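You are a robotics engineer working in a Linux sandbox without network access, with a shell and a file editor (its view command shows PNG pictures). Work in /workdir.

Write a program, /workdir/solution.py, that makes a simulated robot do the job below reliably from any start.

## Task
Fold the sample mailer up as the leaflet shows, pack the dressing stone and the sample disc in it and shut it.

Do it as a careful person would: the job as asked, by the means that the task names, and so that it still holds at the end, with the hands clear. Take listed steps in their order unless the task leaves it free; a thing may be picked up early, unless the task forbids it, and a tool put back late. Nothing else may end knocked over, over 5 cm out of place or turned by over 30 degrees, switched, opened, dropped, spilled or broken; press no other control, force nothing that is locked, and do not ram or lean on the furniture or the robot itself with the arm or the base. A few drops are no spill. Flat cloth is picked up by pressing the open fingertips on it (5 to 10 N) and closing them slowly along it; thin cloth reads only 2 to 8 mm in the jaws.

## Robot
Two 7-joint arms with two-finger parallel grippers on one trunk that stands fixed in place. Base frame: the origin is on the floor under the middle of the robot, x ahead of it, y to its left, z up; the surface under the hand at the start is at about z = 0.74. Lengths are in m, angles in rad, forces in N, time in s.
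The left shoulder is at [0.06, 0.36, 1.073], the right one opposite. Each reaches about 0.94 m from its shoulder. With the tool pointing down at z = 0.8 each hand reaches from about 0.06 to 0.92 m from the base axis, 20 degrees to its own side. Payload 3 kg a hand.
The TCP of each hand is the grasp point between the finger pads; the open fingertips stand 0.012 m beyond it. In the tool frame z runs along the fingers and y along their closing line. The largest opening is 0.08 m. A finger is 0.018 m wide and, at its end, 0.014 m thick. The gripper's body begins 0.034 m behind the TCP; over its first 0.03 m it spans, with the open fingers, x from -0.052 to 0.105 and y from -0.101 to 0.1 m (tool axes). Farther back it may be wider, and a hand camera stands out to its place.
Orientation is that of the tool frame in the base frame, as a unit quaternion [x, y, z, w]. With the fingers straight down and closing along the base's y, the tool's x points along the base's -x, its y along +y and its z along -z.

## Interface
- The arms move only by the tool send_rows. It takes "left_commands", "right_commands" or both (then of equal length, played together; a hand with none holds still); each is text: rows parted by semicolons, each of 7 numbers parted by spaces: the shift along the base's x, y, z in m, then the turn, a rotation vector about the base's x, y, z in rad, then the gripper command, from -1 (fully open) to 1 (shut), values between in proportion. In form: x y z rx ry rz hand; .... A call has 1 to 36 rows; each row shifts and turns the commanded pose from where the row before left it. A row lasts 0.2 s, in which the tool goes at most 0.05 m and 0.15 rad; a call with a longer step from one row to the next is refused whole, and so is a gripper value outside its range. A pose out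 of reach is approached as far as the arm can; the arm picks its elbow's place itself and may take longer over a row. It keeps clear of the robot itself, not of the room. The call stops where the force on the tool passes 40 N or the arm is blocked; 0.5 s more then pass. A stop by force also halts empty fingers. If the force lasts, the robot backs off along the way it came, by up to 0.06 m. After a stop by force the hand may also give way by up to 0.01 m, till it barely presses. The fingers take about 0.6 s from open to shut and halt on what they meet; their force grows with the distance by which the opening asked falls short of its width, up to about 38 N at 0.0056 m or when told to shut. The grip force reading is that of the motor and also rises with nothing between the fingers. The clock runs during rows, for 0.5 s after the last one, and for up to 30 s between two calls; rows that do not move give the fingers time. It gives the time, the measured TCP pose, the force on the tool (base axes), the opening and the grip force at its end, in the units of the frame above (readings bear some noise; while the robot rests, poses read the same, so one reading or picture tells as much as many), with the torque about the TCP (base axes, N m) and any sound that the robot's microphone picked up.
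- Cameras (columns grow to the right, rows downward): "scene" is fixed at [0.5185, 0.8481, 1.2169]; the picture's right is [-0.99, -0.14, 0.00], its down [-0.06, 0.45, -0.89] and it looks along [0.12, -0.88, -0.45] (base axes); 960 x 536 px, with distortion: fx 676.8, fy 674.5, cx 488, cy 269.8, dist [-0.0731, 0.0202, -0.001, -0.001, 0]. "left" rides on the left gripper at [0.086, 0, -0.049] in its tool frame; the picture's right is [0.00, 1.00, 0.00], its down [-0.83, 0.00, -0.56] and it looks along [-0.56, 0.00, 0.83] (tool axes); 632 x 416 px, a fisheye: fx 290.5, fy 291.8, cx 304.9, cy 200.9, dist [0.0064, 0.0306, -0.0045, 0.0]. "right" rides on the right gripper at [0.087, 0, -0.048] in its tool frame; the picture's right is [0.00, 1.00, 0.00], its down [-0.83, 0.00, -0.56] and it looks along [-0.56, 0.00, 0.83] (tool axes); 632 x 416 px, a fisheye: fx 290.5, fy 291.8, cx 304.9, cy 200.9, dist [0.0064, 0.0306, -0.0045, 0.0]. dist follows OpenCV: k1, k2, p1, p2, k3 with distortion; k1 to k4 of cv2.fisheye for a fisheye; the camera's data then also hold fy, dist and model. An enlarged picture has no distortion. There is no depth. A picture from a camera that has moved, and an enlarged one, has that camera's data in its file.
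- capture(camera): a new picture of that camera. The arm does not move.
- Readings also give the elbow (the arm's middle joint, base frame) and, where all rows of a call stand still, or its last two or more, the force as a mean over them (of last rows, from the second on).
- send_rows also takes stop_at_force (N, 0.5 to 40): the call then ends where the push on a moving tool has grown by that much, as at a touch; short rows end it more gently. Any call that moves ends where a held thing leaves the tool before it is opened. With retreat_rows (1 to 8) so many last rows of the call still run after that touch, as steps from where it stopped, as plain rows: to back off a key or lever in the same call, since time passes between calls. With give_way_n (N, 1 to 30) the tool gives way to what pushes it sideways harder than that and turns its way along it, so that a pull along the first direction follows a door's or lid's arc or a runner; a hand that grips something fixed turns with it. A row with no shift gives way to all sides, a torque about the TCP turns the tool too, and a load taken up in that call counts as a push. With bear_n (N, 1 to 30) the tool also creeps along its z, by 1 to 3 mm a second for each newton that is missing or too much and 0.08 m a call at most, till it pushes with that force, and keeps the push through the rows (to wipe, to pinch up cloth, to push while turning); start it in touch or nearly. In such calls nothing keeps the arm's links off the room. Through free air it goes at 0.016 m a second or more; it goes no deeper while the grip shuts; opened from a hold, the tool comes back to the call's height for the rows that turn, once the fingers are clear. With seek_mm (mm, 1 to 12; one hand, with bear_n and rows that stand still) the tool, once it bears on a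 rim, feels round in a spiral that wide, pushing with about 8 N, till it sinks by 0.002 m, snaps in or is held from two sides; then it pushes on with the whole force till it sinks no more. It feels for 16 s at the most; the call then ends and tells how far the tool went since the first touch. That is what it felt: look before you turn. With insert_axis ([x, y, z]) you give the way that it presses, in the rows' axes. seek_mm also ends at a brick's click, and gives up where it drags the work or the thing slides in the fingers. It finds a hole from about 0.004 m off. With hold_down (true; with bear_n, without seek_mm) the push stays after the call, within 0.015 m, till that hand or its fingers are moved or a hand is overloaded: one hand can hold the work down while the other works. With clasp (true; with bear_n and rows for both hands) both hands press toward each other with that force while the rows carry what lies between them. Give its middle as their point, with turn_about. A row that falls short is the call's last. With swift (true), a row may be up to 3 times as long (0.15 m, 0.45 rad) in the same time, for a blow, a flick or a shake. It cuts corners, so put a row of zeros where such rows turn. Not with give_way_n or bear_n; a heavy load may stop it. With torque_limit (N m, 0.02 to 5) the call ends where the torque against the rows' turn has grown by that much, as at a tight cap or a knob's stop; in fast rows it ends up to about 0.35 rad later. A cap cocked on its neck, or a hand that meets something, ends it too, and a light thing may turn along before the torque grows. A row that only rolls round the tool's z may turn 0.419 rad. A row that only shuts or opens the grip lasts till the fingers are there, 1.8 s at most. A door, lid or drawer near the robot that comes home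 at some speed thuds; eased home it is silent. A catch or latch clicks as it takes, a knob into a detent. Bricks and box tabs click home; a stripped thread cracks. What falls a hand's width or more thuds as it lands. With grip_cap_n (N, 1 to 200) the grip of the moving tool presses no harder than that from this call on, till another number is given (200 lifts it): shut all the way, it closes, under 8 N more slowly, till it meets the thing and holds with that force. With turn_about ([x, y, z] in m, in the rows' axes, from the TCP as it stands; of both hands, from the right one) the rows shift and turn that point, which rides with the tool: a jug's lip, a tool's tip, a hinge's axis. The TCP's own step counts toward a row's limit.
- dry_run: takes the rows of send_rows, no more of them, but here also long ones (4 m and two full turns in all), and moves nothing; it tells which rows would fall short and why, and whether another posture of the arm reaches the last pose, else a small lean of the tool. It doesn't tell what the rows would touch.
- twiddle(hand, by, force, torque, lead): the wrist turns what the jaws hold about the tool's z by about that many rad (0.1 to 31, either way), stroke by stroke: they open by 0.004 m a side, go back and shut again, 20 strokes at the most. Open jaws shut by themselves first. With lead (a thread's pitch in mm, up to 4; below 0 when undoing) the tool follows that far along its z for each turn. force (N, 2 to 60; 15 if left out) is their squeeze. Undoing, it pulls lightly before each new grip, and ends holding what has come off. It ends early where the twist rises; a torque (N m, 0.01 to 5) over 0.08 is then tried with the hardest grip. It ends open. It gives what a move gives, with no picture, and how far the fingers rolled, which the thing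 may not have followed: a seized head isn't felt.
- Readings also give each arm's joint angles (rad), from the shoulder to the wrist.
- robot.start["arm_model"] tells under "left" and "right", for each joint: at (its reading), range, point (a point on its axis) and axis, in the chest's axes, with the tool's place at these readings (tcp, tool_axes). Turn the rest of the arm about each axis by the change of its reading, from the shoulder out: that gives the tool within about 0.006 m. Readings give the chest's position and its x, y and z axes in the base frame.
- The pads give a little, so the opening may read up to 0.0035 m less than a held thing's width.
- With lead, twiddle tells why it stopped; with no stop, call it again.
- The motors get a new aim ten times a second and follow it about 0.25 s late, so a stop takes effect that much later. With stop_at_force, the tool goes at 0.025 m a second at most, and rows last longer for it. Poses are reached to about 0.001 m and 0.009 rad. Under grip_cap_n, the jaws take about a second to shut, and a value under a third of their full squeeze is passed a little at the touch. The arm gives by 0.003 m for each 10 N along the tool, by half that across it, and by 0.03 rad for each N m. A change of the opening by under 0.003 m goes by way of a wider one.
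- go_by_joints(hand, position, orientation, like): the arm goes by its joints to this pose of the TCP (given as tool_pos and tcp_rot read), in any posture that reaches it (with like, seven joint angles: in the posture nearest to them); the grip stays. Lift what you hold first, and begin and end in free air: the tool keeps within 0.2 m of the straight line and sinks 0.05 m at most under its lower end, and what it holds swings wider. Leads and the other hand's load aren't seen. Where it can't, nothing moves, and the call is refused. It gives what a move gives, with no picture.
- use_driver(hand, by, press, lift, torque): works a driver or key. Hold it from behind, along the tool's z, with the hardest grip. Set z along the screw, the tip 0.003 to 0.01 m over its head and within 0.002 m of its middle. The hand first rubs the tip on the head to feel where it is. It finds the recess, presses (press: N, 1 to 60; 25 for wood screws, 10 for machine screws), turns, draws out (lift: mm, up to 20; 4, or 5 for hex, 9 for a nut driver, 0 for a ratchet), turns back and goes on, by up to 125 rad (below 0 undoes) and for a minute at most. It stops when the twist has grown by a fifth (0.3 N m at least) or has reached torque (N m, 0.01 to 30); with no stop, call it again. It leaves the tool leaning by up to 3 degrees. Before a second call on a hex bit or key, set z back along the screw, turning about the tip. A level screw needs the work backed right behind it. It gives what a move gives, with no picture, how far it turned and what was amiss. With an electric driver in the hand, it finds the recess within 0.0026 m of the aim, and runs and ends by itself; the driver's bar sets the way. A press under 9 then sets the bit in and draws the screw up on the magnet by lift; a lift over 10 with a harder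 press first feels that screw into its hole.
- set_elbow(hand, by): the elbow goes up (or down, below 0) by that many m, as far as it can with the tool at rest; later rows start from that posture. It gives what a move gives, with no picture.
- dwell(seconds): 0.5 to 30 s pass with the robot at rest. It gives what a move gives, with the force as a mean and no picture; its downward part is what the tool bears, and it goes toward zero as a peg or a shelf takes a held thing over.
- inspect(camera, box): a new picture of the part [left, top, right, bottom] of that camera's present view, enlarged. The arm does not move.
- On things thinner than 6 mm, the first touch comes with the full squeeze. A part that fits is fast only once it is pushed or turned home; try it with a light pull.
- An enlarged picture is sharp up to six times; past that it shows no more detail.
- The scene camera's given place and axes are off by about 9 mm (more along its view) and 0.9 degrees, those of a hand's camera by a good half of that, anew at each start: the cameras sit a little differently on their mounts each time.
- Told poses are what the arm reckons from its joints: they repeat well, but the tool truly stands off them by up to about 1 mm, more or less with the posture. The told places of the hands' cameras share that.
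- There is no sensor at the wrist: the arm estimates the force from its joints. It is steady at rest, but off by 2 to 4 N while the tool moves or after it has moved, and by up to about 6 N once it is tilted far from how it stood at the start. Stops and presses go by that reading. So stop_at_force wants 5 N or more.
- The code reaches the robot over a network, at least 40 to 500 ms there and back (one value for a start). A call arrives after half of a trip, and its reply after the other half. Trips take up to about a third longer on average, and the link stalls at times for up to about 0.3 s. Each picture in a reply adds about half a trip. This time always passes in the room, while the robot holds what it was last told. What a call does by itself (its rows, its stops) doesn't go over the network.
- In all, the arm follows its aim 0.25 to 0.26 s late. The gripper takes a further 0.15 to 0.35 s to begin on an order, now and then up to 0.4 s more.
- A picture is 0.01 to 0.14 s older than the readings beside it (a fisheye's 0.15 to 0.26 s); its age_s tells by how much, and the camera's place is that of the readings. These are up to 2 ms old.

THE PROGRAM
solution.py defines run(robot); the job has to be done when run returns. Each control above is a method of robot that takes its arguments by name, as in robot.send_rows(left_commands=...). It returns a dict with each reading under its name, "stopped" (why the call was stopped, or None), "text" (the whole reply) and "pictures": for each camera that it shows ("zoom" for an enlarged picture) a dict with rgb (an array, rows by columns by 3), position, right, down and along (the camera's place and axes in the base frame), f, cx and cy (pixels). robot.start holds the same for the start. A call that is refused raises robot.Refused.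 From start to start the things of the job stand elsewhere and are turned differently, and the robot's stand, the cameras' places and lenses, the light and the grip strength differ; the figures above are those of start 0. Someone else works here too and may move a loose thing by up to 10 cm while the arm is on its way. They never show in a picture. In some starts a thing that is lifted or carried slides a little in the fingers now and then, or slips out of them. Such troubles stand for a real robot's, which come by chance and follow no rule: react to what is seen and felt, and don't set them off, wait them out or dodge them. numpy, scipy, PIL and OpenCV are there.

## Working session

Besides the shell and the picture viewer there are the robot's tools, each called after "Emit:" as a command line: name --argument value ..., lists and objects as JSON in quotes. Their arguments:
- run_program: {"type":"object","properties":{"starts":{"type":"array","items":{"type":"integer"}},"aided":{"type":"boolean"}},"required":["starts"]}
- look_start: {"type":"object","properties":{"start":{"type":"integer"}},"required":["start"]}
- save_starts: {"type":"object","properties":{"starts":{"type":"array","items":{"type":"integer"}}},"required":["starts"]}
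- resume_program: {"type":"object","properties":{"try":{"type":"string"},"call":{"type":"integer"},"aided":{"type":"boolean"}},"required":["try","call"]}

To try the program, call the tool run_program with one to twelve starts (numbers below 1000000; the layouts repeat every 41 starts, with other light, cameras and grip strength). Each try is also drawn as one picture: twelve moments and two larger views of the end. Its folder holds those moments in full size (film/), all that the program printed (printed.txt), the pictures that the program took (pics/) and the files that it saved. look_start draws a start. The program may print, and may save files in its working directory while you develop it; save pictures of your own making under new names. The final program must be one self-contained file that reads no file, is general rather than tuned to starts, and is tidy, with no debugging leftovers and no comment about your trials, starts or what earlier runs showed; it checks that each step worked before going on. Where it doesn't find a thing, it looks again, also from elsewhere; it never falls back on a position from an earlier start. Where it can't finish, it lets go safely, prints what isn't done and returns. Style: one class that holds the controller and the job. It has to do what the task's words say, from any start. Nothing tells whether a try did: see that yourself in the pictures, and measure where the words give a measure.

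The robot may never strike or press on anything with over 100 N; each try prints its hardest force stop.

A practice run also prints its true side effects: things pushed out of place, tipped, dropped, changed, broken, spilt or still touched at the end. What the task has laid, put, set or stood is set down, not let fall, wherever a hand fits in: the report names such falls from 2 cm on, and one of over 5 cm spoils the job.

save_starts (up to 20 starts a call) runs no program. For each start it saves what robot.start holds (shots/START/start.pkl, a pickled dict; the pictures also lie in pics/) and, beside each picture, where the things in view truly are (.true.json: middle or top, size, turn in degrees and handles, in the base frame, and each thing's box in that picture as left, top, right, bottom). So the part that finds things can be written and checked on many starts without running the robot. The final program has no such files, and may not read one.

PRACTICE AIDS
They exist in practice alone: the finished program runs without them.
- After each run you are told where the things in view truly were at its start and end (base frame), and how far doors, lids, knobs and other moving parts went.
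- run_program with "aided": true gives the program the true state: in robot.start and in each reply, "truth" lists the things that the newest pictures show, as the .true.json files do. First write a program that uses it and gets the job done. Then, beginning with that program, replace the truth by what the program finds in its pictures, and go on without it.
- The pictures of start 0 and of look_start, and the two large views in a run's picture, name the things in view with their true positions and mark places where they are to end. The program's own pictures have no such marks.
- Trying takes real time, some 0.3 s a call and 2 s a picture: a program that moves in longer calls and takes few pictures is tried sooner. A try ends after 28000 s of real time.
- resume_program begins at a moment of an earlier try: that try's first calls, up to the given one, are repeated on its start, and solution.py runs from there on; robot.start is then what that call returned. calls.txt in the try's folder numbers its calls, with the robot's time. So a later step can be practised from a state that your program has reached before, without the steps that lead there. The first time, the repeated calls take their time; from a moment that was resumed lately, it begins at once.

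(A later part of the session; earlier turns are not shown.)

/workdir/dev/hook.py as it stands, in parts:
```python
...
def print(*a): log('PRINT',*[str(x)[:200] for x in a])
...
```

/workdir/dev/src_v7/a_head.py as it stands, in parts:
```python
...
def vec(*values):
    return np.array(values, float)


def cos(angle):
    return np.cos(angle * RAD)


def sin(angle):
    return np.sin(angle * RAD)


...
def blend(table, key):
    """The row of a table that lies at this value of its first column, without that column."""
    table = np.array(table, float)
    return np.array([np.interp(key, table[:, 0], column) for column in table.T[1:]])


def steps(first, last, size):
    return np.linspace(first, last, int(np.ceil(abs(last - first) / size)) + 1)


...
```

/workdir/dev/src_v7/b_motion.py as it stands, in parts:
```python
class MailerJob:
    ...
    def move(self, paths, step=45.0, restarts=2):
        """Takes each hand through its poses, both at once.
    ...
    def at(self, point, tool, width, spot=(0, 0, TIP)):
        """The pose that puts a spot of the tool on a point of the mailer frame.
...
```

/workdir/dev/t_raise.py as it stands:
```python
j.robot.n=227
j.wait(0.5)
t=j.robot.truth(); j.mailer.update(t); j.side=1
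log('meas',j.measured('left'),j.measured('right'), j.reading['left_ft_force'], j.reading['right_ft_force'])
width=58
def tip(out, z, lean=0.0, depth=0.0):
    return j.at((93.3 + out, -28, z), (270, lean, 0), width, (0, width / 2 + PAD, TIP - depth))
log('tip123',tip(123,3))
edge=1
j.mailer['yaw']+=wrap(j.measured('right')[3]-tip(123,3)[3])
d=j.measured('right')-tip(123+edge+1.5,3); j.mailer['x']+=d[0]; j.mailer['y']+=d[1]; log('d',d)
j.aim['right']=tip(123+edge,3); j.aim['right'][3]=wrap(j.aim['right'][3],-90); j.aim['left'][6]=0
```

```bash
cd /workdir && cat src/g_run.py
```

```text
    # ------------------------------------------------------------------ the whole job

    def plan(self):
        """The steps: what each is for, what does it, the states it may leave, and the test that it worked."""
        def past(angle, *panels):
            return lambda: all(self.mailer[panel] > angle for panel in panels)

        yield "survey the table", self.survey, None, lambda: self.room is not None
        yield "put the items aside", self.park, [], lambda: all(map(self.parked, ITEM_HAND))
        yield "lay the blank across", self.lay_across, [], self.lies_across
        yield "crease the walls", self.crease_walls, [TIPPED, span("front", 0, 68)], past(25, "front")
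        yield "raise the front wall", self.raise_front, [TIPPED, span("front", 20, 100)], past(76, "front")
        yield "raise the back wall", self.raise_back, [TIPPED], past(78, "back")
        yield ("turn the mailer to face the robot",
               lambda: self.drag(self.facing("back")[0], self.bench["box"], -90), [],
               lambda: abs(wrap(self.mailer["yaw"] + 90)) < 8 and abs(self.in_mailer(self.bench["box"])).max() < 25)
        for hand in ("right", "left"):
            ears = [hand + " back ear", hand + " front ear"]
            yield f"fold the {hand} ears in", partial(self.fold_ears, hand), [BACK, *ears], past(76, *ears)
        yield "stand the back wall up", partial(self.stand_back, "left"), [BACK], past(81, "back")
        for hand in ("left", "right"):
            yield f"roll the {hand} side over", partial(self.roll_side, hand), None, partial(self.side_latched, hand)
        yield "lay the lid back", self.open_lid, [LID_OPEN], lambda: self.lid_slope() < 35 and self.mailer["tuck"] > 45
        for name in ITEM_HAND:
            yield f"pack the {name}", partial(self.pack, name), [], partial(self.packed, name)
        for hand in HANDS:
            wing = hand + " wing"
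            yield f"fold the {wing} in", partial(self.fold_wing, hand), [wing], past(81, wing)
        yield "raise the lid", self.raise_lid, [span("lid", -80, 60)], lambda: self.lid_slope() > 95
        yield "shut the lid", self.tuck_in, [LID_OPEN + LID_AJAR], self.lid_shut

    def attempt(self, action):
        """Runs an action. After a setback it takes the hands away and returns None."""
        try:
            return bool(action())
        except Setback as setback:
            print("Setback:", setback)
            self.withdraw()
            return None

    def carry_out(self, action, choices, worked):
        """Does a step, and does it again while the pictures show that it has not worked."""
        def check():
            if choices is not None:
                self.look(*choices)
            return worked()

        for self.retries in range(5):
            self.attempt(self.unwind)
            self.attempt(action)
            done = self.attempt(check)
            if done is None:
                done = self.attempt(check)
            if done is not False:
                return bool(done)
        return False

    def run(self):
        plan = list(self.plan())
        while plan and self.carry_out(*plan[0][1:]):
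            plan.pop(0)
        self.attempt(lambda: self.release(*HANDS))
        self.attempt(lambda: self.rest(*HANDS))
        print("Not done: " + "; ".join(step[0] for step in plan) if plan else "The mailer is folded, packed and shut.")
```

```bash
cd /workdir && head -3 runs/078_start193/calls.txt; sed -n 255,335p runs/078_start193/calls.txt | cut -c1-60 | paste - - - -; echo; grep -c . runs/078_start196/calls.txt; cat runs/078_start196/printed.txt; ls runs/078_start196/pics | grep png | tr '\n' ' '
```

```text
1 3.0 s send_rows
2 4.0 s dwell
3 4.1 s capture
255 544.8 s send_rows	256 546.5 s send_rows	257 548.7 s send_rows	258 550.4 s send_rows
259 551.4 s send_rows	260 554.9 s send_rows	261 556.7 s send_rows	262 561.7 s send_rows
263 564.1 s send_rows	264 565.2 s send_rows	265 567.5 s send_rows	266 568.8 s send_rows
267 570.4 s send_rows	268 571.7 s send_rows	269 573.1 s send_rows	270 574.0 s send_rows
271 575.4 s send_rows	272 576.7 s send_rows	273 577.5 s send_rows	274 578.8 s send_rows
275 580.1 s send_rows	276 582.1 s send_rows	277 583.4 s send_rows	278 584.8 s send_rows
279 586.1 s send_rows	280 587.5 s send_rows	281 588.8 s send_rows	282 589.8 s send_rows
283 591.2 s send_rows	284 592.6 s send_rows	285 593.5 s send_rows	286 594.9 s send_rows
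287 596.2 s send_rows	288 598.2 s send_rows	289 599.5 s send_rows	290 600.9 s send_rows
291 602.4 s send_rows	292 603.8 s send_rows	293 605.1 s send_rows	294 606.2 s send_rows
295 607.6 s send_rows	296 609.8 s send_rows	297 610.5 s send_rows	298 611.9 s send_rows
299 613.2 s send_rows	300 614.4 s send_rows	301 615.6 s send_rows	302 616.3 s send_rows
303 618.1 s send_rows	304 619.9 s send_rows	305 621.2 s send_rows	306 623.0 s send_rows
307 625.9 s send_rows	308 627.0 s dwell	309 627.0 s capture	310 627.1 s capture
311 630.6 s send_rows	312 632.3 s send_rows	313 634.1 s send_rows	314 635.8 s send_rows
315 636.8 s send_rows	316 640.3 s send_rows	317 642.1 s send_rows	318 647.0 s send_rows
319 649.4 s send_rows	320 650.7 s send_rows	321 652.5 s send_rows	322 653.8 s send_rows
323 655.3 s send_rows	324 656.7 s send_rows	325 658.5 s send_rows	326 659.4 s send_rows
327 660.8 s send_rows	328 662.2 s send_rows	329 662.9 s send_rows	330 664.3 s send_rows
331 665.6 s send_rows	332 667.6 s send_rows	333 668.9 s send_rows	334 670.3 s send_rows
335 671.6 s send_rows			

430
Setback: stopped in row 8 (right hand): the force on the tool passed its limit at 41 N (the readings are from after the stop); the commanded pose is now the measured one
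The mailer is folded, packed and shut.
000_left.png 000_right.png 000_scene.png 003_left.png 004_right.png 008_left.png 009_right.png 013_left.png 014_right.png 017_left.png 018_right.png 024_right.png 038_left.png 051_left.png 052_right.png 056_left.png 057_right.png 069_left.png 070_right.png 092_left.png 095_left.png 111_left.png 112_right.png 132_left.png 133_right.png 151_left.png 152_right.png 165_left.png 166_right.png 188_right.png 191_right.png 220_left.png 223_left.png 231_left.png 234_left.png 262_left.png 265_left.png 298_left.png 299_right.png 323_right.png 326_right.png 341_right.png 344_right.png 348_right.png 359_right.png 362_right.png 365_right.png 372_left.png 373_right.png 377_left.png 388_left.png 389_right.png 392_left.png 411_left.png 414_left.png 435_right.png 438_right.png 445_left.png 446_right.png 458_right.png 461_right.png 474_left.png 475_right.png 478_left.png 479_right.png 
```

View /workdir/runs/078_start193/film.png

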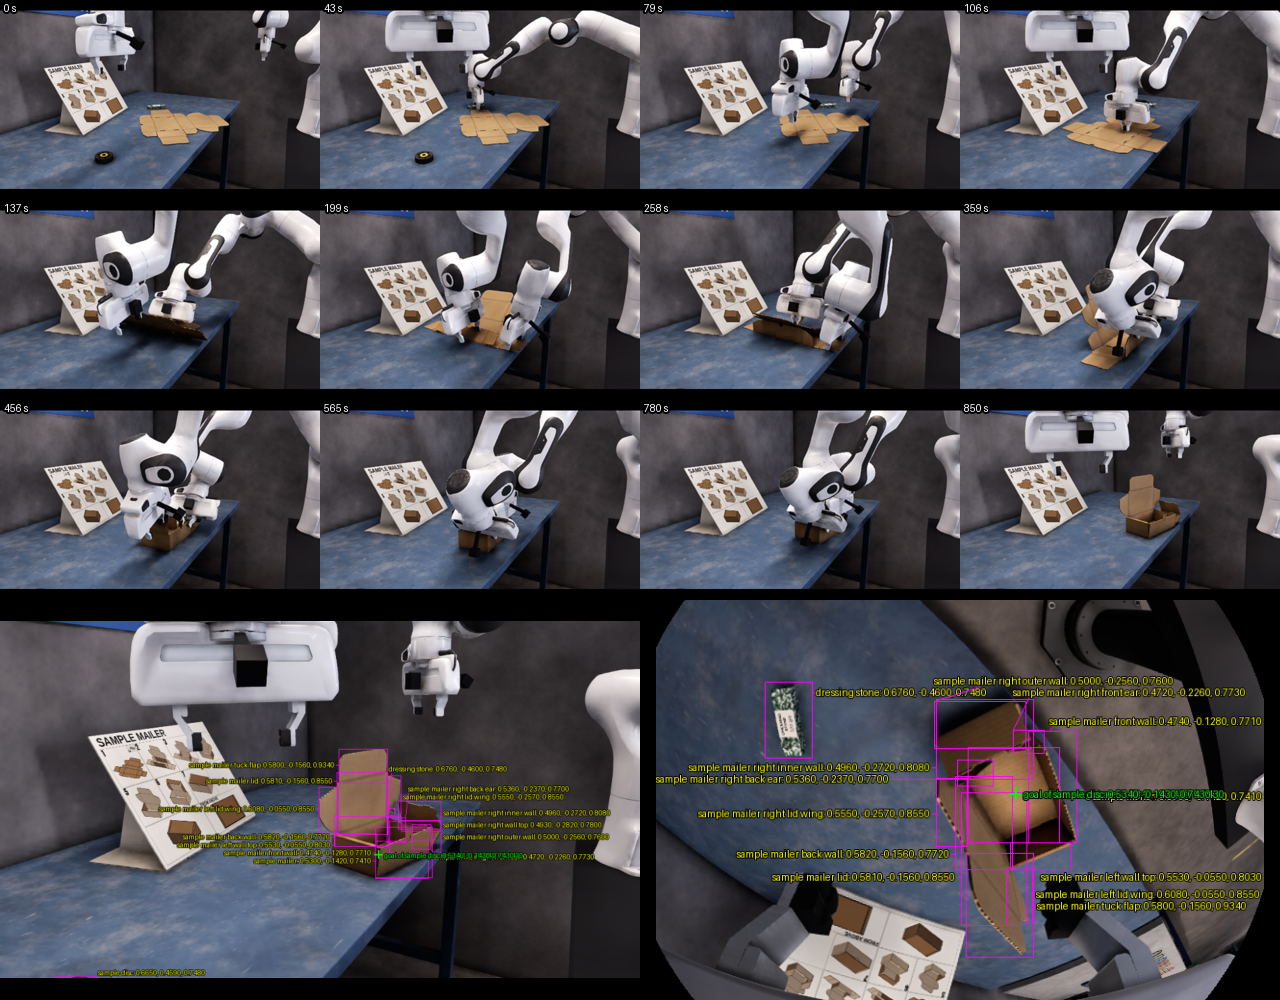

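```bash
cd /workdir && cat > dev/dur.py <<'E'
import sys
run,a,b=sys.argv[1],int(sys.argv[2]),int(sys.argv[3])
L=[l.split() for l in open(f'runs/{run}/calls.txt')]
o=[]
for p,l in zip(L,L[1:]):
    if a<=int(l[0])<=b: o.append(f"{l[0]}:{float(l[1])-float(p[1]):.1f}"+('' if l[3]=='send_rows' else l[3][:3]))
print(' '.join(o))
E
python3 dev/dur.py 078_start193 165 258; echo; python3 dev/dur.py 078_start196 165 275; echo; python3 dev/dur.py 078_start195 165 255; cat seg.sh; ./seg.sh 076_start187 11 11 170
```

```text
165:1.1 166:3.5 167:1.2 168:4.7 169:0.7 170:3.7 171:1.8 172:6.5 173:5.5dwe 174:2.2 175:1.1 176:1.8 177:1.7 178:5.8 179:5.5dwe 180:2.2 181:1.1 182:3.4 183:1.0dwe 184:0.1cap 185:2.0 186:1.0dwe 187:0.1cap 188:1.0 189:3.1 190:1.1 191:3.9 192:3.2 193:1.0dwe 194:0.1cap 195:2.0 196:1.0dwe 197:0.1cap 198:0.9 199:1.0 200:4.7 201:1.2 202:2.3 203:0.8 204:1.7 205:2.4 206:1.5 207:5.0 208:3.3 209:1.2 210:2.3 211:1.3 212:2.0 213:1.8 214:1.5 215:1.8 216:2.1 217:1.0 218:1.1 219:1.8 220:1.1 221:3.6 222:1.0dwe 223:0.1cap 224:2.0 225:1.0dwe 226:0.1cap 227:3.0 228:1.7 229:2.2 230:1.7 231:1.0 232:2.0 233:1.1 234:0.9 235:5.8 236:1.1 237:2.4 238:1.5 239:1.7 240:2.4 241:1.7 242:5.1 243:3.4 244:1.1 245:2.2 246:1.2 247:2.6 248:1.8 249:1.3 250:1.8 251:3.1 252:1.1dwe 253:0.0cap 254:0.1cap 255:3.6 256:1.7 257:2.2 258:1.7

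165:1.2 166:3.3 167:1.2 168:3.8 169:0.7 170:3.0 171:1.8 172:6.5 173:5.6dwe 174:2.2 175:1.1 176:1.9 177:1.8 178:5.8 179:5.5dwe 180:2.2 181:1.2 182:3.3 183:1.1dwe 184:0.0cap 185:2.0 186:1.1dwe 187:0.0cap 188:1.1 189:3.1 190:1.1 191:4.0 192:3.2 193:1.0dwe 194:0.1cap 195:2.1 196:1.1dwe 197:0.0cap 198:1.0 199:1.0 200:4.8 201:1.1 202:2.4 203:0.7 204:1.8 205:2.4 206:1.7 207:5.0 208:3.4 209:1.1 210:2.4 211:1.4 212:2.1 213:2.4 214:1.5 215:1.8 216:1.8 217:1.0 218:1.1 219:1.8 220:1.2 221:3.3 222:1.1dwe 223:0.0cap 224:2.0 225:1.2dwe 226:0.1cap 227:3.0 228:1.7 229:2.3 230:1.8 231:0.9 232:1.8 233:1.1 234:3.8 235:1.1 236:3.5 237:0.8 238:1.0 239:5.7 240:1.2 241:2.3 242:0.8 243:1.8 244:2.3 245:1.8 246:5.0 247:3.3 248:1.2 249:2.0 250:0.8 251:1.9 252:1.8 253:0.8 254:1.7 255:3.2 256:1.0dwe 257:0.1cap 258:0.1cap 259:3.5 260:1.8 261:1.9 262:1.9 263:1.1 264:3.4 265:1.8 266:5.3 267:2.4 268:1.3 269:1.8 270:2.2 271:1.6 272:1.7 273:1.9 274:0.9 275:1.2

165:1.2 166:3.9 167:0.8 168:3.1 169:1.9 170:6.7 171:5.6dwe 172:2.3 173:1.2 174:1.8 175:1.8 176:5.8 177:5.6dwe 178:2.2 179:1.2 180:3.4 181:1.1dwe 182:0.1cap 183:2.1 184:1.1dwe 185:0.1cap 186:1.1 187:3.0 188:1.3 189:3.8 190:3.4 191:1.1dwe 192:0.2cap 193:2.1 194:1.1dwe 195:0.1cap 196:1.0 197:1.0 198:4.8 199:1.2 200:2.4 201:0.8 202:1.8 203:1.2 204:2.4 205:1.8 206:5.1 207:3.4 208:1.2 209:2.4 210:1.4 211:2.2 212:1.8 213:2.1 214:1.8 215:1.9 216:1.0 217:1.2 218:1.8 219:1.2 220:3.4 221:1.1dwe 222:0.1cap 223:2.1 224:1.1dwe 225:0.1cap 226:3.1 227:1.8 228:2.0 229:1.6 230:1.0 231:1.8 232:1.2 233:3.8 234:1.2 235:3.4 236:0.8 237:1.0 238:5.8 239:1.2 240:2.4 241:1.0 242:1.8 243:2.4 244:1.8 245:5.0 246:3.4 247:1.3 248:2.4 249:1.4 250:2.6 251:1.4 252:1.6 253:1.0 254:1.6 255:1.2
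#!/bin/bash
# usage: seg.sh run_start from to  (step numbers)
sed -n "/STEP $2/,/STEP $3/p" /workdir/runs/$1/log.txt | grep -v "fly t=[0-9]*$" | grep -v "File\|PRINT" | sed -E 's/(act|check)\.[a-z_]*\.?//; s/ +/ /g' | cut -c1-${4:-160}
STEP 11rollrightsideo #220
#222 hold_for.pinch_front t=486 d=[-1.1 0.4] 0.3 |r e=[0.6 0.7 3.2] F=[ 1 -1 9] rw=2.8
#223 hold_for.pinch_front.pinch.grip t=488 d=[-1.4 0.2] 0.3 lw=2.8 |r e=[0.5 0.7 3.2] F=[ 2 -1 8] rw=2.8
#224 hold_for.bear_down t=490 d=[-1.4 1.5] 0.3 |l e=[-0.2 0.3 5.7] F=[-2 0 21] lw=2.8 |r e=[0.5 0.7 3.2] F=[ 1 -1 8] rw=2.8
#225 hold_for.release t=490 d=[-1.4 1.5] 0.3 |l e=[-0.2 0.5 5.7] F=[-1 0 21] lw=2.8 rw=2.8
#226 hold_for.release.let_go.grip t=492 d=[-1.2 1.5] 0.3 |l e=[-0.1 0.6 5.7] F=[-2 0 19] lw=2.8
#227 hold_for.release.let_go t=493 d=[-1.1 1.5] 0.3 |l e=[-0.1 0.7 5.6] F=[-1 0 19] lw=2.8
#228 bear_down t=494 d=[-1. 1.5] 0.3 |l e=[-0.1 0.7 8. ] F=[-2 0 24] lw=2.8
#230 raise_side.reach_in t=501 d=[-0.8 1.3] 0.2 |l e=[-0.1 0.8 8. ] F=[-3 0 24] lw=2.8
#231 raise_side t=504 d=[-0.6 -7.3] 1.8 tilt6 lw=2.8
#232 raise_side t=504 d=[-0.6 -2.1] 1.0 tilt6 lw=2.8
#233 raise_side.feel t=506 d=[-3.2 -1.5] 0.7 tilt6 lw=2.8
#234 raise_side.feel t=507 d=[-5. -1.3] 0.8 tilt6 lw=2.8 |r e=[ 1.8 0. -0.2] F=[ 8 -2 1]
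#235 raise_side t=510 Ro=2 Rt=5 Ri=5 d=[-4.9 1.1] 0.1 |l e=[-3.9 0.9 1.6] F=[-9 1 5] lw=2.8 |r e=[1.6 0.4 0. ] F=[ 7 -2 1] rw=56.7
#236 raise_side.bear_down t=511 d=[-4.9 1.1] 0.2 |l e=[-3.9 1.1 7.8] F=[-10 -3 27] lw=2.8 rw=56.7
#237 raise_side t=516 Ro=86 d=[-4.2 1.2] -0.0 |l e=[-3.2 1.6 7.7] F=[-6 0 26] lw=2.8
#238 t=520 Ro=90 Rt=66 Ri=11 d=[-4.2 1.4] 0.0 |l e=[-3. 1.6 7.6] F=[-6 0 26] lw=2.8
#239 t=521 Rt=95 Ri=9 d=[-4. 1.5] 0.1 |l e=[-2.9 1.6 7.6] F=[-7 0 26] lw=2.8
#240 t=523 Rbe=90 Ro=89 Rfe=91 Rt=98 Ri=53 d=[-3.7 1.9] -0.0 |l e=[-2.6 1.5 7.6] F=[-6 0 26] lw=2.8
#241 bear_down t=524 d=[-2.8 1.9] 0.1 |l e=[-1.7 1.5 3.5] F=[-5 1 12] lw=2.8
#242 grip t=527 Rt=79 Ri=101 d=[-0.4 2.2] 0.0 |l e=[0.4 1.2 2.9] F=[ 0 1 10] lw=2.8 |r e=[1.7 0.3 1.5] F=[ 3 -2 7] rw=9.3
#243 grip t=529 Ri=100 d=[-0.6 2.1] 0.0 |l e=[0.3 1.2 2.9] F=[0 4 6] lw=2.8
#244 t=530 Rt=82 Ri=97 d=[-0.6 2. ] -0.0 |l e=[0.3 1.1 2.9] F=[1 4 8] lw=2.8 |r e=[ 0.1 -0.2 3.3] F=[ 2 -4 9] TEXT ['heard: click, click']
#245 t=531 d=[-0.6 1.9] 0.0 |l e=[0.3 1. 2.9] F=[2 4 6] lw=2.8
#246 grip t=533 d=[-0.6 1.7] -0.1 |l e=[0.2 0.9 2.9] F=[1 4 9] lw=2.8
#247 t=534 d=[-0.6 1.9] 0.0 |l e=[0.2 1. 2.8] F=[-1 3 7] lw=2.8
LOOK15 11rollrightsideo 0.009 #253 [448.4 0.5 -90.4] d=[-0.6 0.3] 0.2 Lt=81/87 Li=98/92
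STEP 12laylidback #253
#254 hold_for.bear_down t=543 d=[-0.6 0.3] 0.2 |l e=[-0. 0.9 6.5] F=[-1 -3 20] lw=2.8
#256 reach_in t=548 d=[-0.6 0.5] 0.2 |l e=[0.1 1. 6.4] F=[-2 -1 18] lw=2.8
#257 pinch.grip t=550 d=[-0.6 0.6] 0.2 |l e=[0.2 1. 6.3] F=[-3 1 18] lw=2.8 rw=2.5
#258 t=557 tuck=111 lid=-104 back=83 d=[-0.2 0.4] -0.0 |l e=[0.3 1.2 6.3] F=[ 0 3 19] lw=2.8 rw=2.8
#260 t=565 tuck=68 lid=-69 d=[-0.3 0.2] 0.1 |l e=[0.2 1. 6.2] F=[-2 1 21] lw=2.8 rw=2.8
#261 let_go.grip t=567 tuck=65 lid=-65 d=[-0.4 0.3] 0.0 |l e=[0.2 0.9 5.9] F=[-2 1 20] lw=2.8
#262 let_go t=568 d=[-0.4 0.3] 0.0 |l e=[0.3 0.9 5.8] F=[ 1 2 17] lw=2.8
LOOK16 12laylidback 0.005 #268 [447.8 0.6 -90.9] d=[-0.3 0.9] 0.5 Lt=81/87 Li=98/92
STEP 13packstone #268
#269 hold_for.bear_down t=576 d=[-0.3 0.9] 0.5 |l e=[0.3 0.9 6.5] F=[-1 1 21] lw=2.8
SPOT stone True [ 549. -452. -33.] ([0.552, -0.452, 0.748], 147.0)
#273 pick t=585 d=[-0.3 0.8] 0.6 |l e=[0.3 0.9 6.4] F=[ 0 1 20] lw=2.8
#274 pick.grip t=587 d=[-0.3 0.8] 0.6 |l e=[0.3 0.8 6.4] F=[ 0 2 21] lw=2.8 rw=31.6
#275 pick t=588 d=[-0.3 0.8] 0.6 |l e=[0.3 0.9 6.4] F=[ 0 1 21] lw=2.8 rw=31.6
#276 t=595 d=[-0.3 0.8] 0.6 |l e=[0.5 1. 6.3] F=[ 0 2 22] lw=2.8 rw=31.6
#277 t=598 d=[-0.3 0.9] 0.6 |l e=[0.5 1. 6.3] F=[-1 1 21] lw=2.8 rw=31.6
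#278 drop_off.grip t=599 d=[-0.3 0.9] 0.6 |l e=[0.5 1. 6.3] F=[-1 1 21] lw=2.8
#279 drop_off t=601 d=[-0.3 0.9] 0.6 |l e=[0.5 1. 6.2] F=[-1 1 20] lw=2.8
LOOK18 13packstone 0.006 #285 [447.8 1. -90.8] d=[0. 0.9] 0.5 Lt=81/87 Li=98/92
SPOT stone True [447.8 -28. -50. ] ([0.448, -0.025, 0.752], -50.0)
STEP 14packdisc #289
#290 release t=616 d=[0.1 0.9] 0.5 lw=2.8
#291 release.let_go.grip t=618 d=[0.2 0.9] 0.4
#292 release.let_go t=619 d=[0.3 0.9] 0.4
LOOK20 14packdisc 0.005 #296 [448.4 -0.4 -90.6] d=[-1.2 0.1] 0.2 Lt=81/87 Li=98/92
SPOT disc True [609. 460. 0.] ([0.609, 0.463, 0.748], -94.0)
#301 pick t=631 d=[-1.1 0.2] 0.2
#302 pick.grip t=633 d=[-1.1 0.2] 0.2 lw=54.9
#303 pick t=634 d=[-1.1 0.2] 0.2 lw=54.9
#304 t=639 d=[-1.1 0.3] 0.2 lw=54.6
#305 t=641 d=[-1.1 0.3] 0.2 lw=54.6
#306 drop_off.grip t=643 d=[-1.1 0.3] 0.2
#307 drop_off t=644 d=[-1.1 0.3] 0.2
LOOK22 14packdisc 0.005 #311 [448.2 -0.5 -90.5] d=[-1.3 0.4] 0.2 Lt=81/87 Li=98/92
SPOT disc True [468.2 24.5 0. ] ([0.468, 0.026, 0.751], -40.0)
JOINTS left 658.2 [0.309, -0.29, -0.232, 2.463, -0.084, 0.962, -0.661] None [ 0.4 -0.3 0.1]
STEP 15foldleftwingin #317
#319 hold_for.pinch_front t=663 d=[-1.2 0.5] 0.2
#320 hold_for.pinch_front.pinch.grip t=664 d=[-1.1 -0.1] -0.1 rw=2.8
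#321 hold_for.bear_down t=666 d=[-1.1 0.7] -0.0 |r e=[0.3 0.3 6.3] F=[ 2 -4 18] rw=2.8
#323 reach_in t=671 d=[-1.1 0.8] -0.0 |r e=[0.2 0.4 6.3] F=[ 1 -3 16] rw=2.8
#324 pinch.grip t=673 Lw=26 d=[-1.5 0.4] 0.5 lw=2.8 |r e=[0.2 0.5 6.2] F=[ 2 -2 18] rw=2.8
#325 t=681 Lw=70 d=[-0.9 1.2] -0.0 lw=2.8 |r e=[0.3 1. 6.1] F=[ 2 -2 18] rw=2.8
#326 t=682 Lw=60 d=[-0.9 1.1] 0.1 lw=2.8 |r e=[0.3 1. 6.1] F=[ 1 -2 17] rw=2.8
#327 grip t=684 Lw=50 d=[-0.9 1.5] 0.1 |r e=[0.3 1.2 6.1] F=[ 2 -1 18] rw=2.8
#328 t=689 lid=-109 Lw=162 d=[0.3 3. ] -1.0 |r e=[0.4 1.7 6.1] F=[ 0 -1 18] rw=2.8
#330 t=697 lid=-68 Lw=95 d=[0.1 2.5] -0.7 |r e=[0.5 1.5 6.1] F=[ 0 -1 17] rw=2.8
#331 t=698 d=[-0.1 2.6] -0.7 |r e=[0.5 1.4 6.1] F=[ 0 0 17] rw=2.8
LOOK24 15foldleftwingin 0.006 #337 [449.1 -1.5 -91.2] d=[-1.4 0.5] 0.2 lid=-69/-68 Lt=81/87 Li=98/92 Lw=94/95
STEP 16foldrightwingi #337
#339 hold_for.pinch_front t=710 d=[-1.5 0.6] 0.3 |r e=[0.5 1.5 6. ] F=[ 1 0 16] rw=2.8
#340 hold_for.pinch_front.pinch.grip t=712 d=[-1.9 -0.2] 0.6 lw=2.8 |r e=[0.2 1.1 5.7] F=[ 1 -2 18] rw=2.8
#341 hold_for.bear_down t=713 d=[-1.9 0.6] 0.6 |l e=[-0.4 -0.6 6.5] F=[-1 -2 19] lw=2.8 |r e=[0.2 1.1 5.7] F=[ 1 -2 16] rw=2.8
#342 hold_for.release t=714 d=[-1.9 0.6] 0.6 |l e=[-0.3 -0.5 6.5] F=[-2 -2 20] lw=2.8 rw=2.8
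#343 hold_for.release.let_go.grip t=716 d=[-1.9 0.6] 0.6 |l e=[-0.3 -0.4 6.5] F=[-2 -2 19] lw=2.8
#344 hold_for.release.let_go t=717 d=[-1.9 0.6] 0.6 |l e=[-0.3 -0.3 6.5] F=[-1 -2 20] lw=2.8
#346 reach_in t=723 d=[-1.5 0.7] 0.5 |l e=[-0.5 0.1 6.2] F=[-1 0 18] lw=2.8
#347 pinch.grip t=725 Rw=26 d=[-1.1 0.2] 0.1 |l e=[-0.4 -0. 6.1] F=[-1 0 18] lw=2.8 rw=2.8
#348 t=733 Rw=70 d=[-0.7 0.6] -0.0 |l e=[-0.1 0.3 6. ] F=[-1 0 17] lw=2.8 rw=2.8
#349 t=734 Rw=60 d=[-0.7 0.7] 0.0 |l e=[-0.1 0.4 6. ] F=[-2 0 17] lw=2.8 rw=2.8
#350 grip t=736 Rw=50 d=[-0.7 0.7] -0.0 |l e=[-0.1 0.4 6. ] F=[-1 0 15] lw=2.8
#351 t=741 Rw=159 lid=-108 d=[-1.8 2. ] 0.9 |l e=[-0.2 0.8 6.1] F=[ 0 0 17] lw=2.8
#353 t=749 Rw=93 lid=-68 d=[-1.9 1.9] 0.8 |l e=[-0.3 0.6 6.1] F=[ 0 0 18] lw=2.8
#354 t=751 d=[-1.9 1.9] 0.8 |l e=[-0.3 0.6 6.1] F=[-1 0 16] lw=2.8
LOOK25 16foldrightwingi 0.012 #360 [448.9 -0.3 -91. ] d=[-0.5 1. ] 0.5 Rw=91/93 Lt=81/87 Li=98/92
STEP 17raiselid #360
#361 release t=759 d=[-0.4 0.4] 0.2 lw=2.8
#362 release.let_go.grip t=761 d=[-0.4 0.5] 0.2
#363 release.let_go t=762 d=[-0.4 0.5] 0.2
LOOK26 17raiselid 0.007 #367 [449.1 -1.3 -91. ] d=[-1.5 0.2] 0.2 Lt=81/87 Li=98/92
#370 press_rim.press_on.land t=774 d=[-1.4 0.2] 0.1 |l e=[-0.1 -0.5 2. ] F=[ 0 -1 7]
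#371 press_rim.press_on.bear_down t=776 d=[-1.5 0.3] 0.1 |l e=[ 0.3 -0.5 6.7] F=[-1 -5 22]
#373 t=781 d=[-1.4 0.4] 0.2 |l e=[ 0.4 -0.3 6.7] F=[ 0 -3 21]
#374 t=788 lid=62 Lw=105 d=[-1.1 -0.1] -0.3 |l e=[ 0.5 -0.2 6.5] F=[ 0 -2 21]
#376 t=795 lid=18 back=91 Lw=95 d=[-1. -0.1] -0.3 |l e=[0.2 0. 6.5] F=[ 0 -2 21]
LOOK27 17raiselid 0.011 #382 [448.5 -0.9 -91.5] d=[-0.6 0.6] 0.1 Lt=81/87 Li=98/92
STEP 18shutlid #382
#383 press_rim.press_on.bear_down t=804 d=[-0.6 0.7] 0.0 |l e=[0.2 0.3 7. ] F=[ 0 0 21]
#385 reach_in t=807 d=[-0.6 0.7] -0.0 |l e=[0.2 0.3 7. ] F=[ 1 0 21]
#386 follow t=815 tuck=106 lid=64 Lw=105 d=[-0.8 1. ] 0.0 |l e=[-0.2 0.7 6.9] F=[-2 0 21]
#387 release t=816 d=[-0.7 1. ] 0.0
#388 release t=818 Lw=95 d=[-0.8 1. ] -0.1
#389 follow t=823 tuck=90 lid=89 d=[-0.9 0.7] 0.2
#391 t=837 d=[-0.9 0.7] 0.1
LOOK28 18shutlid 0.008 #395 [448.5 -1.5 -91.6] d=[-1.5 0.7] 0.2 tuck=86/90 Lt=81/87 Li=98/92
```

```bash
cd /workdir && cat dev/t_raise.py - <<'E' | ./mk.sh
j.holds['left']='front'
j.aim['left'][2]-=8
path = []
for angle in (*steps(7, 30, 3), *steps(35, 68, 6), *steps(72, 89, 4)):
    radius, lean = blend([(6, 123.7 + edge, 0), (14, 125.4 + edge, 5), (30, 129.3 + edge, 20),
                          (48, 130 + edge, 20), (68, 126 + edge, 20), (89, 109, 20)], angle)
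    path.append(tip(radius * cos(angle), 2 + radius * sin(angle), lean, 12))
log('truth',t)
for i in range(0,len(path),2): j.move({'right':path[i:i+2]})
log('curl')
path=[tip(*np.interp(a, (90, 165), (36, 47)) * vec(cos(a), sin(a)) + (0, 62.5), 18) for a in (*steps(88, 125, 6), *steps(132, 165, 8))]
for i in range(0,len(path),1): j.move({'right':path[i:i+1]})
def astride(z, lean=0.0, opening=width):
    return j.at((88, -28, z), (270, lean, 0), opening)
j.move({'right': astride(52, 10)}, step=4)
j.move({'right': astride(38)}, step=4)
j.move({'right': astride(30)}, step=4)
j.robot.capture(camera='left')
E
```

```text
(no output)
```

Emit:
resume_program --try "078_start193" --call 241 --aided true

```text
start 193: the program ran to its end; ended at 542 s after 30 calls; force stops 0; side effects: sample box front is still touched; sample box right inner is still touched; picture: runs/079_start193/film.png
truly, at the start (base frame, m): sample mailer middle [0.655, -0.153, 0.741], turned 128.0 degrees; dressing stone middle [0.824, -0.355, 0.748], turned -138.0 degrees; sample mailer inside top [0.652, -0.155, 0.743], turned 128.0 degrees; sample disc middle [0.666, 0.231, 0.748], turned -96.0 degrees; sample mailer right front ear middle [0.651, -0.012, 0.741], turned to -0.0 degrees (shut 90.0, open 0.0); sample mailer right inner wall middle [0.538, -0.002, 0.741], turned to 0.0 degrees (shut 90.0, open 0.0); sample mailer right wall top middle [0.558, -0.028, 0.741], turned to 0.0 degrees (shut 90.0, open 0.0); sample mailer right outer wall middle [0.579, -0.055, 0.741], turned to -0.0 degrees (shut 90.0, open 0.0); sample mailer front wall middle [0.721, -0.101, 0.741], turned to 0.0 degrees (shut 90.0, open 0.0); sample mailer right back ear middle [0.52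, -0.114, 0.741], turned to 0.0 degrees (shut 90.0, open 0.0)
truly, at the end (base frame, m): sample mailer middle [0.569, 0.0, 0.742], turned -89.0 degrees; dressing stone middle [0.676, -0.46, 0.748], turned -138.0 degrees; sample disc middle [0.665, 0.459, 0.748], turned -96.0 degrees; sample mailer right front ear middle [0.541, -0.089, 0.771], turned to 92.4 degrees (shut 90.0, open 0.0); sample mailer right outer wall middle [0.571, -0.093, 0.772], turned to 90.0 degrees (shut 90.0, open 0.0); sample mailer right wall top middle [0.571, -0.09, 0.802], turned to 98.2 degrees (shut 90.0, open 0.0); sample mailer right inner wall middle [0.57, -0.068, 0.778], turned to 43.7 degrees (shut 90.0, open 0.0); sample mailer front wall middle [0.515, -0.001, 0.772], turned to 89.9 degrees (shut 90.0, open 0.0); sample mailer left wall top middle [0.567, 0.09, 0.803], turned to 82.3 degrees (shut 90.0, open 0.0); sample mailer left inner wall middle [0.567, 0.087, 0.773], turned to 97.0 degrees (shut 90.0, open 0.0); sample mailer left outer wall middle [0.567, 0.094, 0.772], turned to 89.6 degrees (shut 90.0, open 0.0); sample mailer left back ear middle [0.6, 0.091, 0.772], turned to 89.6 degrees (shut 90.0, open 0.0); sample mailer right lid wing middle [0.632, -0.103, 0.855], turned to 0.1 degrees (shut 90.0, open 0.0); sample mailer back wall middle [0.625, 0.001, 0.772], turned to 85.8 degrees (shut 90.0, open 0.0); sample mailer left lid wing middle [0.628, 0.106, 0.855], turned to 1.3 degrees (shut 90.0, open 0.0); sample mailer lid middle [0.63, 0.001, 0.855], turned to 0.9 degrees (shut 90.0, open 0.0)
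truly, parts that move: sample mailer right front ear turns from 90 (shut) to 0 (open) degrees: -0 at the start, -23.4 to 159.3 on the way, 92.4 at the end; sample mailer right inner wall turns from 90 (shut) to 0 (open) degrees: 0 at the start, 0 to 43.7 on the way, 43.7 at the end; sample mailer right wall top turns from 90 (shut) to 0 (open) degrees: 0 at the start, -0.3 to 98.2 on the way, 98.2 at the end; sample mailer right outer wall turns from 90 (shut) to 0 (open) degrees: -0 at the start, -0.7 to 90.5 on the way, 90 at the end; sample mailer front wall turns from 90 (shut) to 0 (open) degrees: 0 at the start, -2.3 to 146.6 on the way, 89.9 at the end; sample mailer right back ear turns from 90 (shut) to 0 (open) degrees: 0 at the start, -27.8 to 158.2 on the way, 90 at the end; sample mailer lid turns from 90 (shut) to 0 (open) degrees: -0 at the start, -0.1 to 1.2 on the way, 0.9 at the end; sample mailer back wall turns from 90 (shut) to 0 (open) degrees: -0 at the start, -0 to 148 on the way, 85.8 at the end
```

```bash
cd /workdir && cut -c1-230 runs/079_start193/log.txt | sed -E 's/ +/ /g'
```

```text
meas [513.2 55.2 52.6 90.9 -1.1 42.2 2.9] [ 544.4 -264. 16.1 -179. 0.1 -0.2 57.2] [-2.9, 3.2, 17.6] [-1.0, -2.3, 0.1]
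tip123 [ 545.1 -258.3 15. 181.1 0. 0. 58. ]
d [ -0.6 -3.2 1.1 -360. 0.1 -0.2 -0.8]
truth {'left front ear': 89.5, 'front': 90.6, 'left top': 82.3, 'left inner': 97.0, 'left outer': 89.6, 'right inner': 2.9, 'left back ear': 89.6, 'right top': 3.2, 'back': 85.5, 'left wing': 1.3, 'lid': 0.9, 'right outer': 3.5, '
#229 t=518 Lfe=90 front=91 Lt=82 Li=97 Lo=90 Ri=4 Lbe=90 Rt=5 back=86 Ro=6 d=[-3.2 0.6] 0.1 tilt1 |l e=[ 0.1 -0. 8. ] F=[-4 -3 18] lw=2.9
#230 t=519 Ro=10 d=[-3.3 0.7] 0.0 |l e=[0.1 0.2 8. ] F=[-3 -2 18] lw=2.9
#231 t=520 Ri=7 Rt=8 Ro=13 d=[-3.2 0.6] 0.1 tilt1 |l e=[0.2 0.2 8. ] F=[-3 -3 18] lw=2.9
#232 t=521 Ri=9 Rt=10 Ro=16 d=[-3.2 0.7] 0.0 tilt1 |l e=[0.3 0.2 8. ] F=[-3 -2 18] lw=2.9
#233 t=522 Ri=11 Rt=12 Ro=22 d=[-3.2 0.8] -0.0 |l e=[0.3 0.3 8. ] F=[-2 -2 17] lw=2.9
#234 t=523 Ro=32 d=[-3. 0.8] 0.1 |l e=[0.4 0.3 7.9] F=[-2 -1 17] lw=2.9
#235 t=524 Ro=46 Rfe=93 d=[-3. 1.1] 0.1 |l e=[0.4 0.4 7.9] F=[-1 -1 17] lw=2.9
#236 t=525 Ri=7 Rt=8 Ro=61 d=[-3. 1.] 0.1 |l e=[0.5 0.3 7.9] F=[-1 -1 17] lw=2.9
#237 t=526 Ro=70 Rbe=92 d=[-2.9 1.1] 0.1 |l e=[0.5 0.4 7.9] F=[-1 -1 16] lw=2.9
#238 t=527 Ri=5 Rt=6 Ro=79 d=[-2.9 1. ] 0.1 |l e=[0.5 0.3 7.9] F=[-1 -1 17] lw=2.9
#239 t=528 Ro=88 d=[-2.9 1. ] 0.1 |l e=[0.4 0.3 8.2] F=[-1 -1 17] lw=2.9
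curl
#240 t=529 Ro=86 d=[-2.7 1. ] 0.1 |l e=[0.4 0.3 8.2] F=[-1 -1 16] lw=2.9
#241 t=530 Ro=88 d=[-2.7 1. ] 0.1 |l e=[0.5 0.3 8.2] F=[-2 0 16] lw=2.9
#242 t=530 Ro=90 d=[-2.7 1. ] 0.1 |l e=[0.5 0.3 8.2] F=[-1 0 17] lw=2.9
#243 t=531 d=[-2.5 1. ] 0.1 |l e=[0.5 0.3 8.2] F=[-1 1 17] lw=2.9
#244 t=532 Ri=8 Rt=9 d=[-2.6 1. ] 0.1 |l e=[0.6 0.3 8.2] F=[-1 0 17] lw=2.9
#245 t=532 Ri=10 Rt=12 d=[-2.6 1.1] 0.2 |l e=[0.6 0.3 8.2] F=[-1 0 17] lw=2.9
#246 t=533 Ri=12 Rt=15 d=[-2.6 1. ] 0.1 tilt1 |l e=[0.6 0.2 8.2] F=[-2 -1 17] lw=2.9
#247 t=534 Rt=21 d=[-2.6 1.3] 0.2 |l e=[0.6 0.4 8.2] F=[-1 0 16] lw=2.9
#248 t=535 Rt=28 d=[-2.6 1.1] 0.2 |l e=[0.6 0.3 8.2] F=[-1 0 17] lw=2.9
#249 t=536 Rt=34 d=[-2.6 1. ] 0.1 tilt1 |l e=[0.6 0.2 8.2] F=[-1 -1 17] lw=2.9
#250 t=536 Rt=42 d=[-2.5 1. ] 0.1 tilt1 |l e=[0.6 0.2 8.2] F=[-2 0 17] lw=2.9
#251 t=537 Rt=50 d=[-2.6 1.3] 0.2 |l e=[0.7 0.4 8.2] F=[-1 0 16] lw=2.9
#252 t=538 Rt=56 d=[-2.5 1.3] 0.2 |l e=[0.7 0.3 8.2] F=[-2 0 17] lw=2.9
#253 t=538 Ri=10 Rt=66 d=[-2.6 1.4] 0.2 |l e=[0.7 0.5 8.2] F=[-2 0 16] lw=2.9
#254 t=540 Rt=92 d=[-2.5 1.4] 0.2 |l e=[0.7 0.4 8.2] F=[-2 0 16] lw=2.9
#255 t=541 Ri=35 Rt=98 d=[-2.4 1.3] 0.1 |l e=[0.8 0.4 8.1] F=[-2 1 16] lw=2.9
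#256 t=542 Ri=44 d=[-2.3 1.3] 0.1 |l e=[0.8 0.4 8.1] F=[-3 1 16] lw=2.9
```

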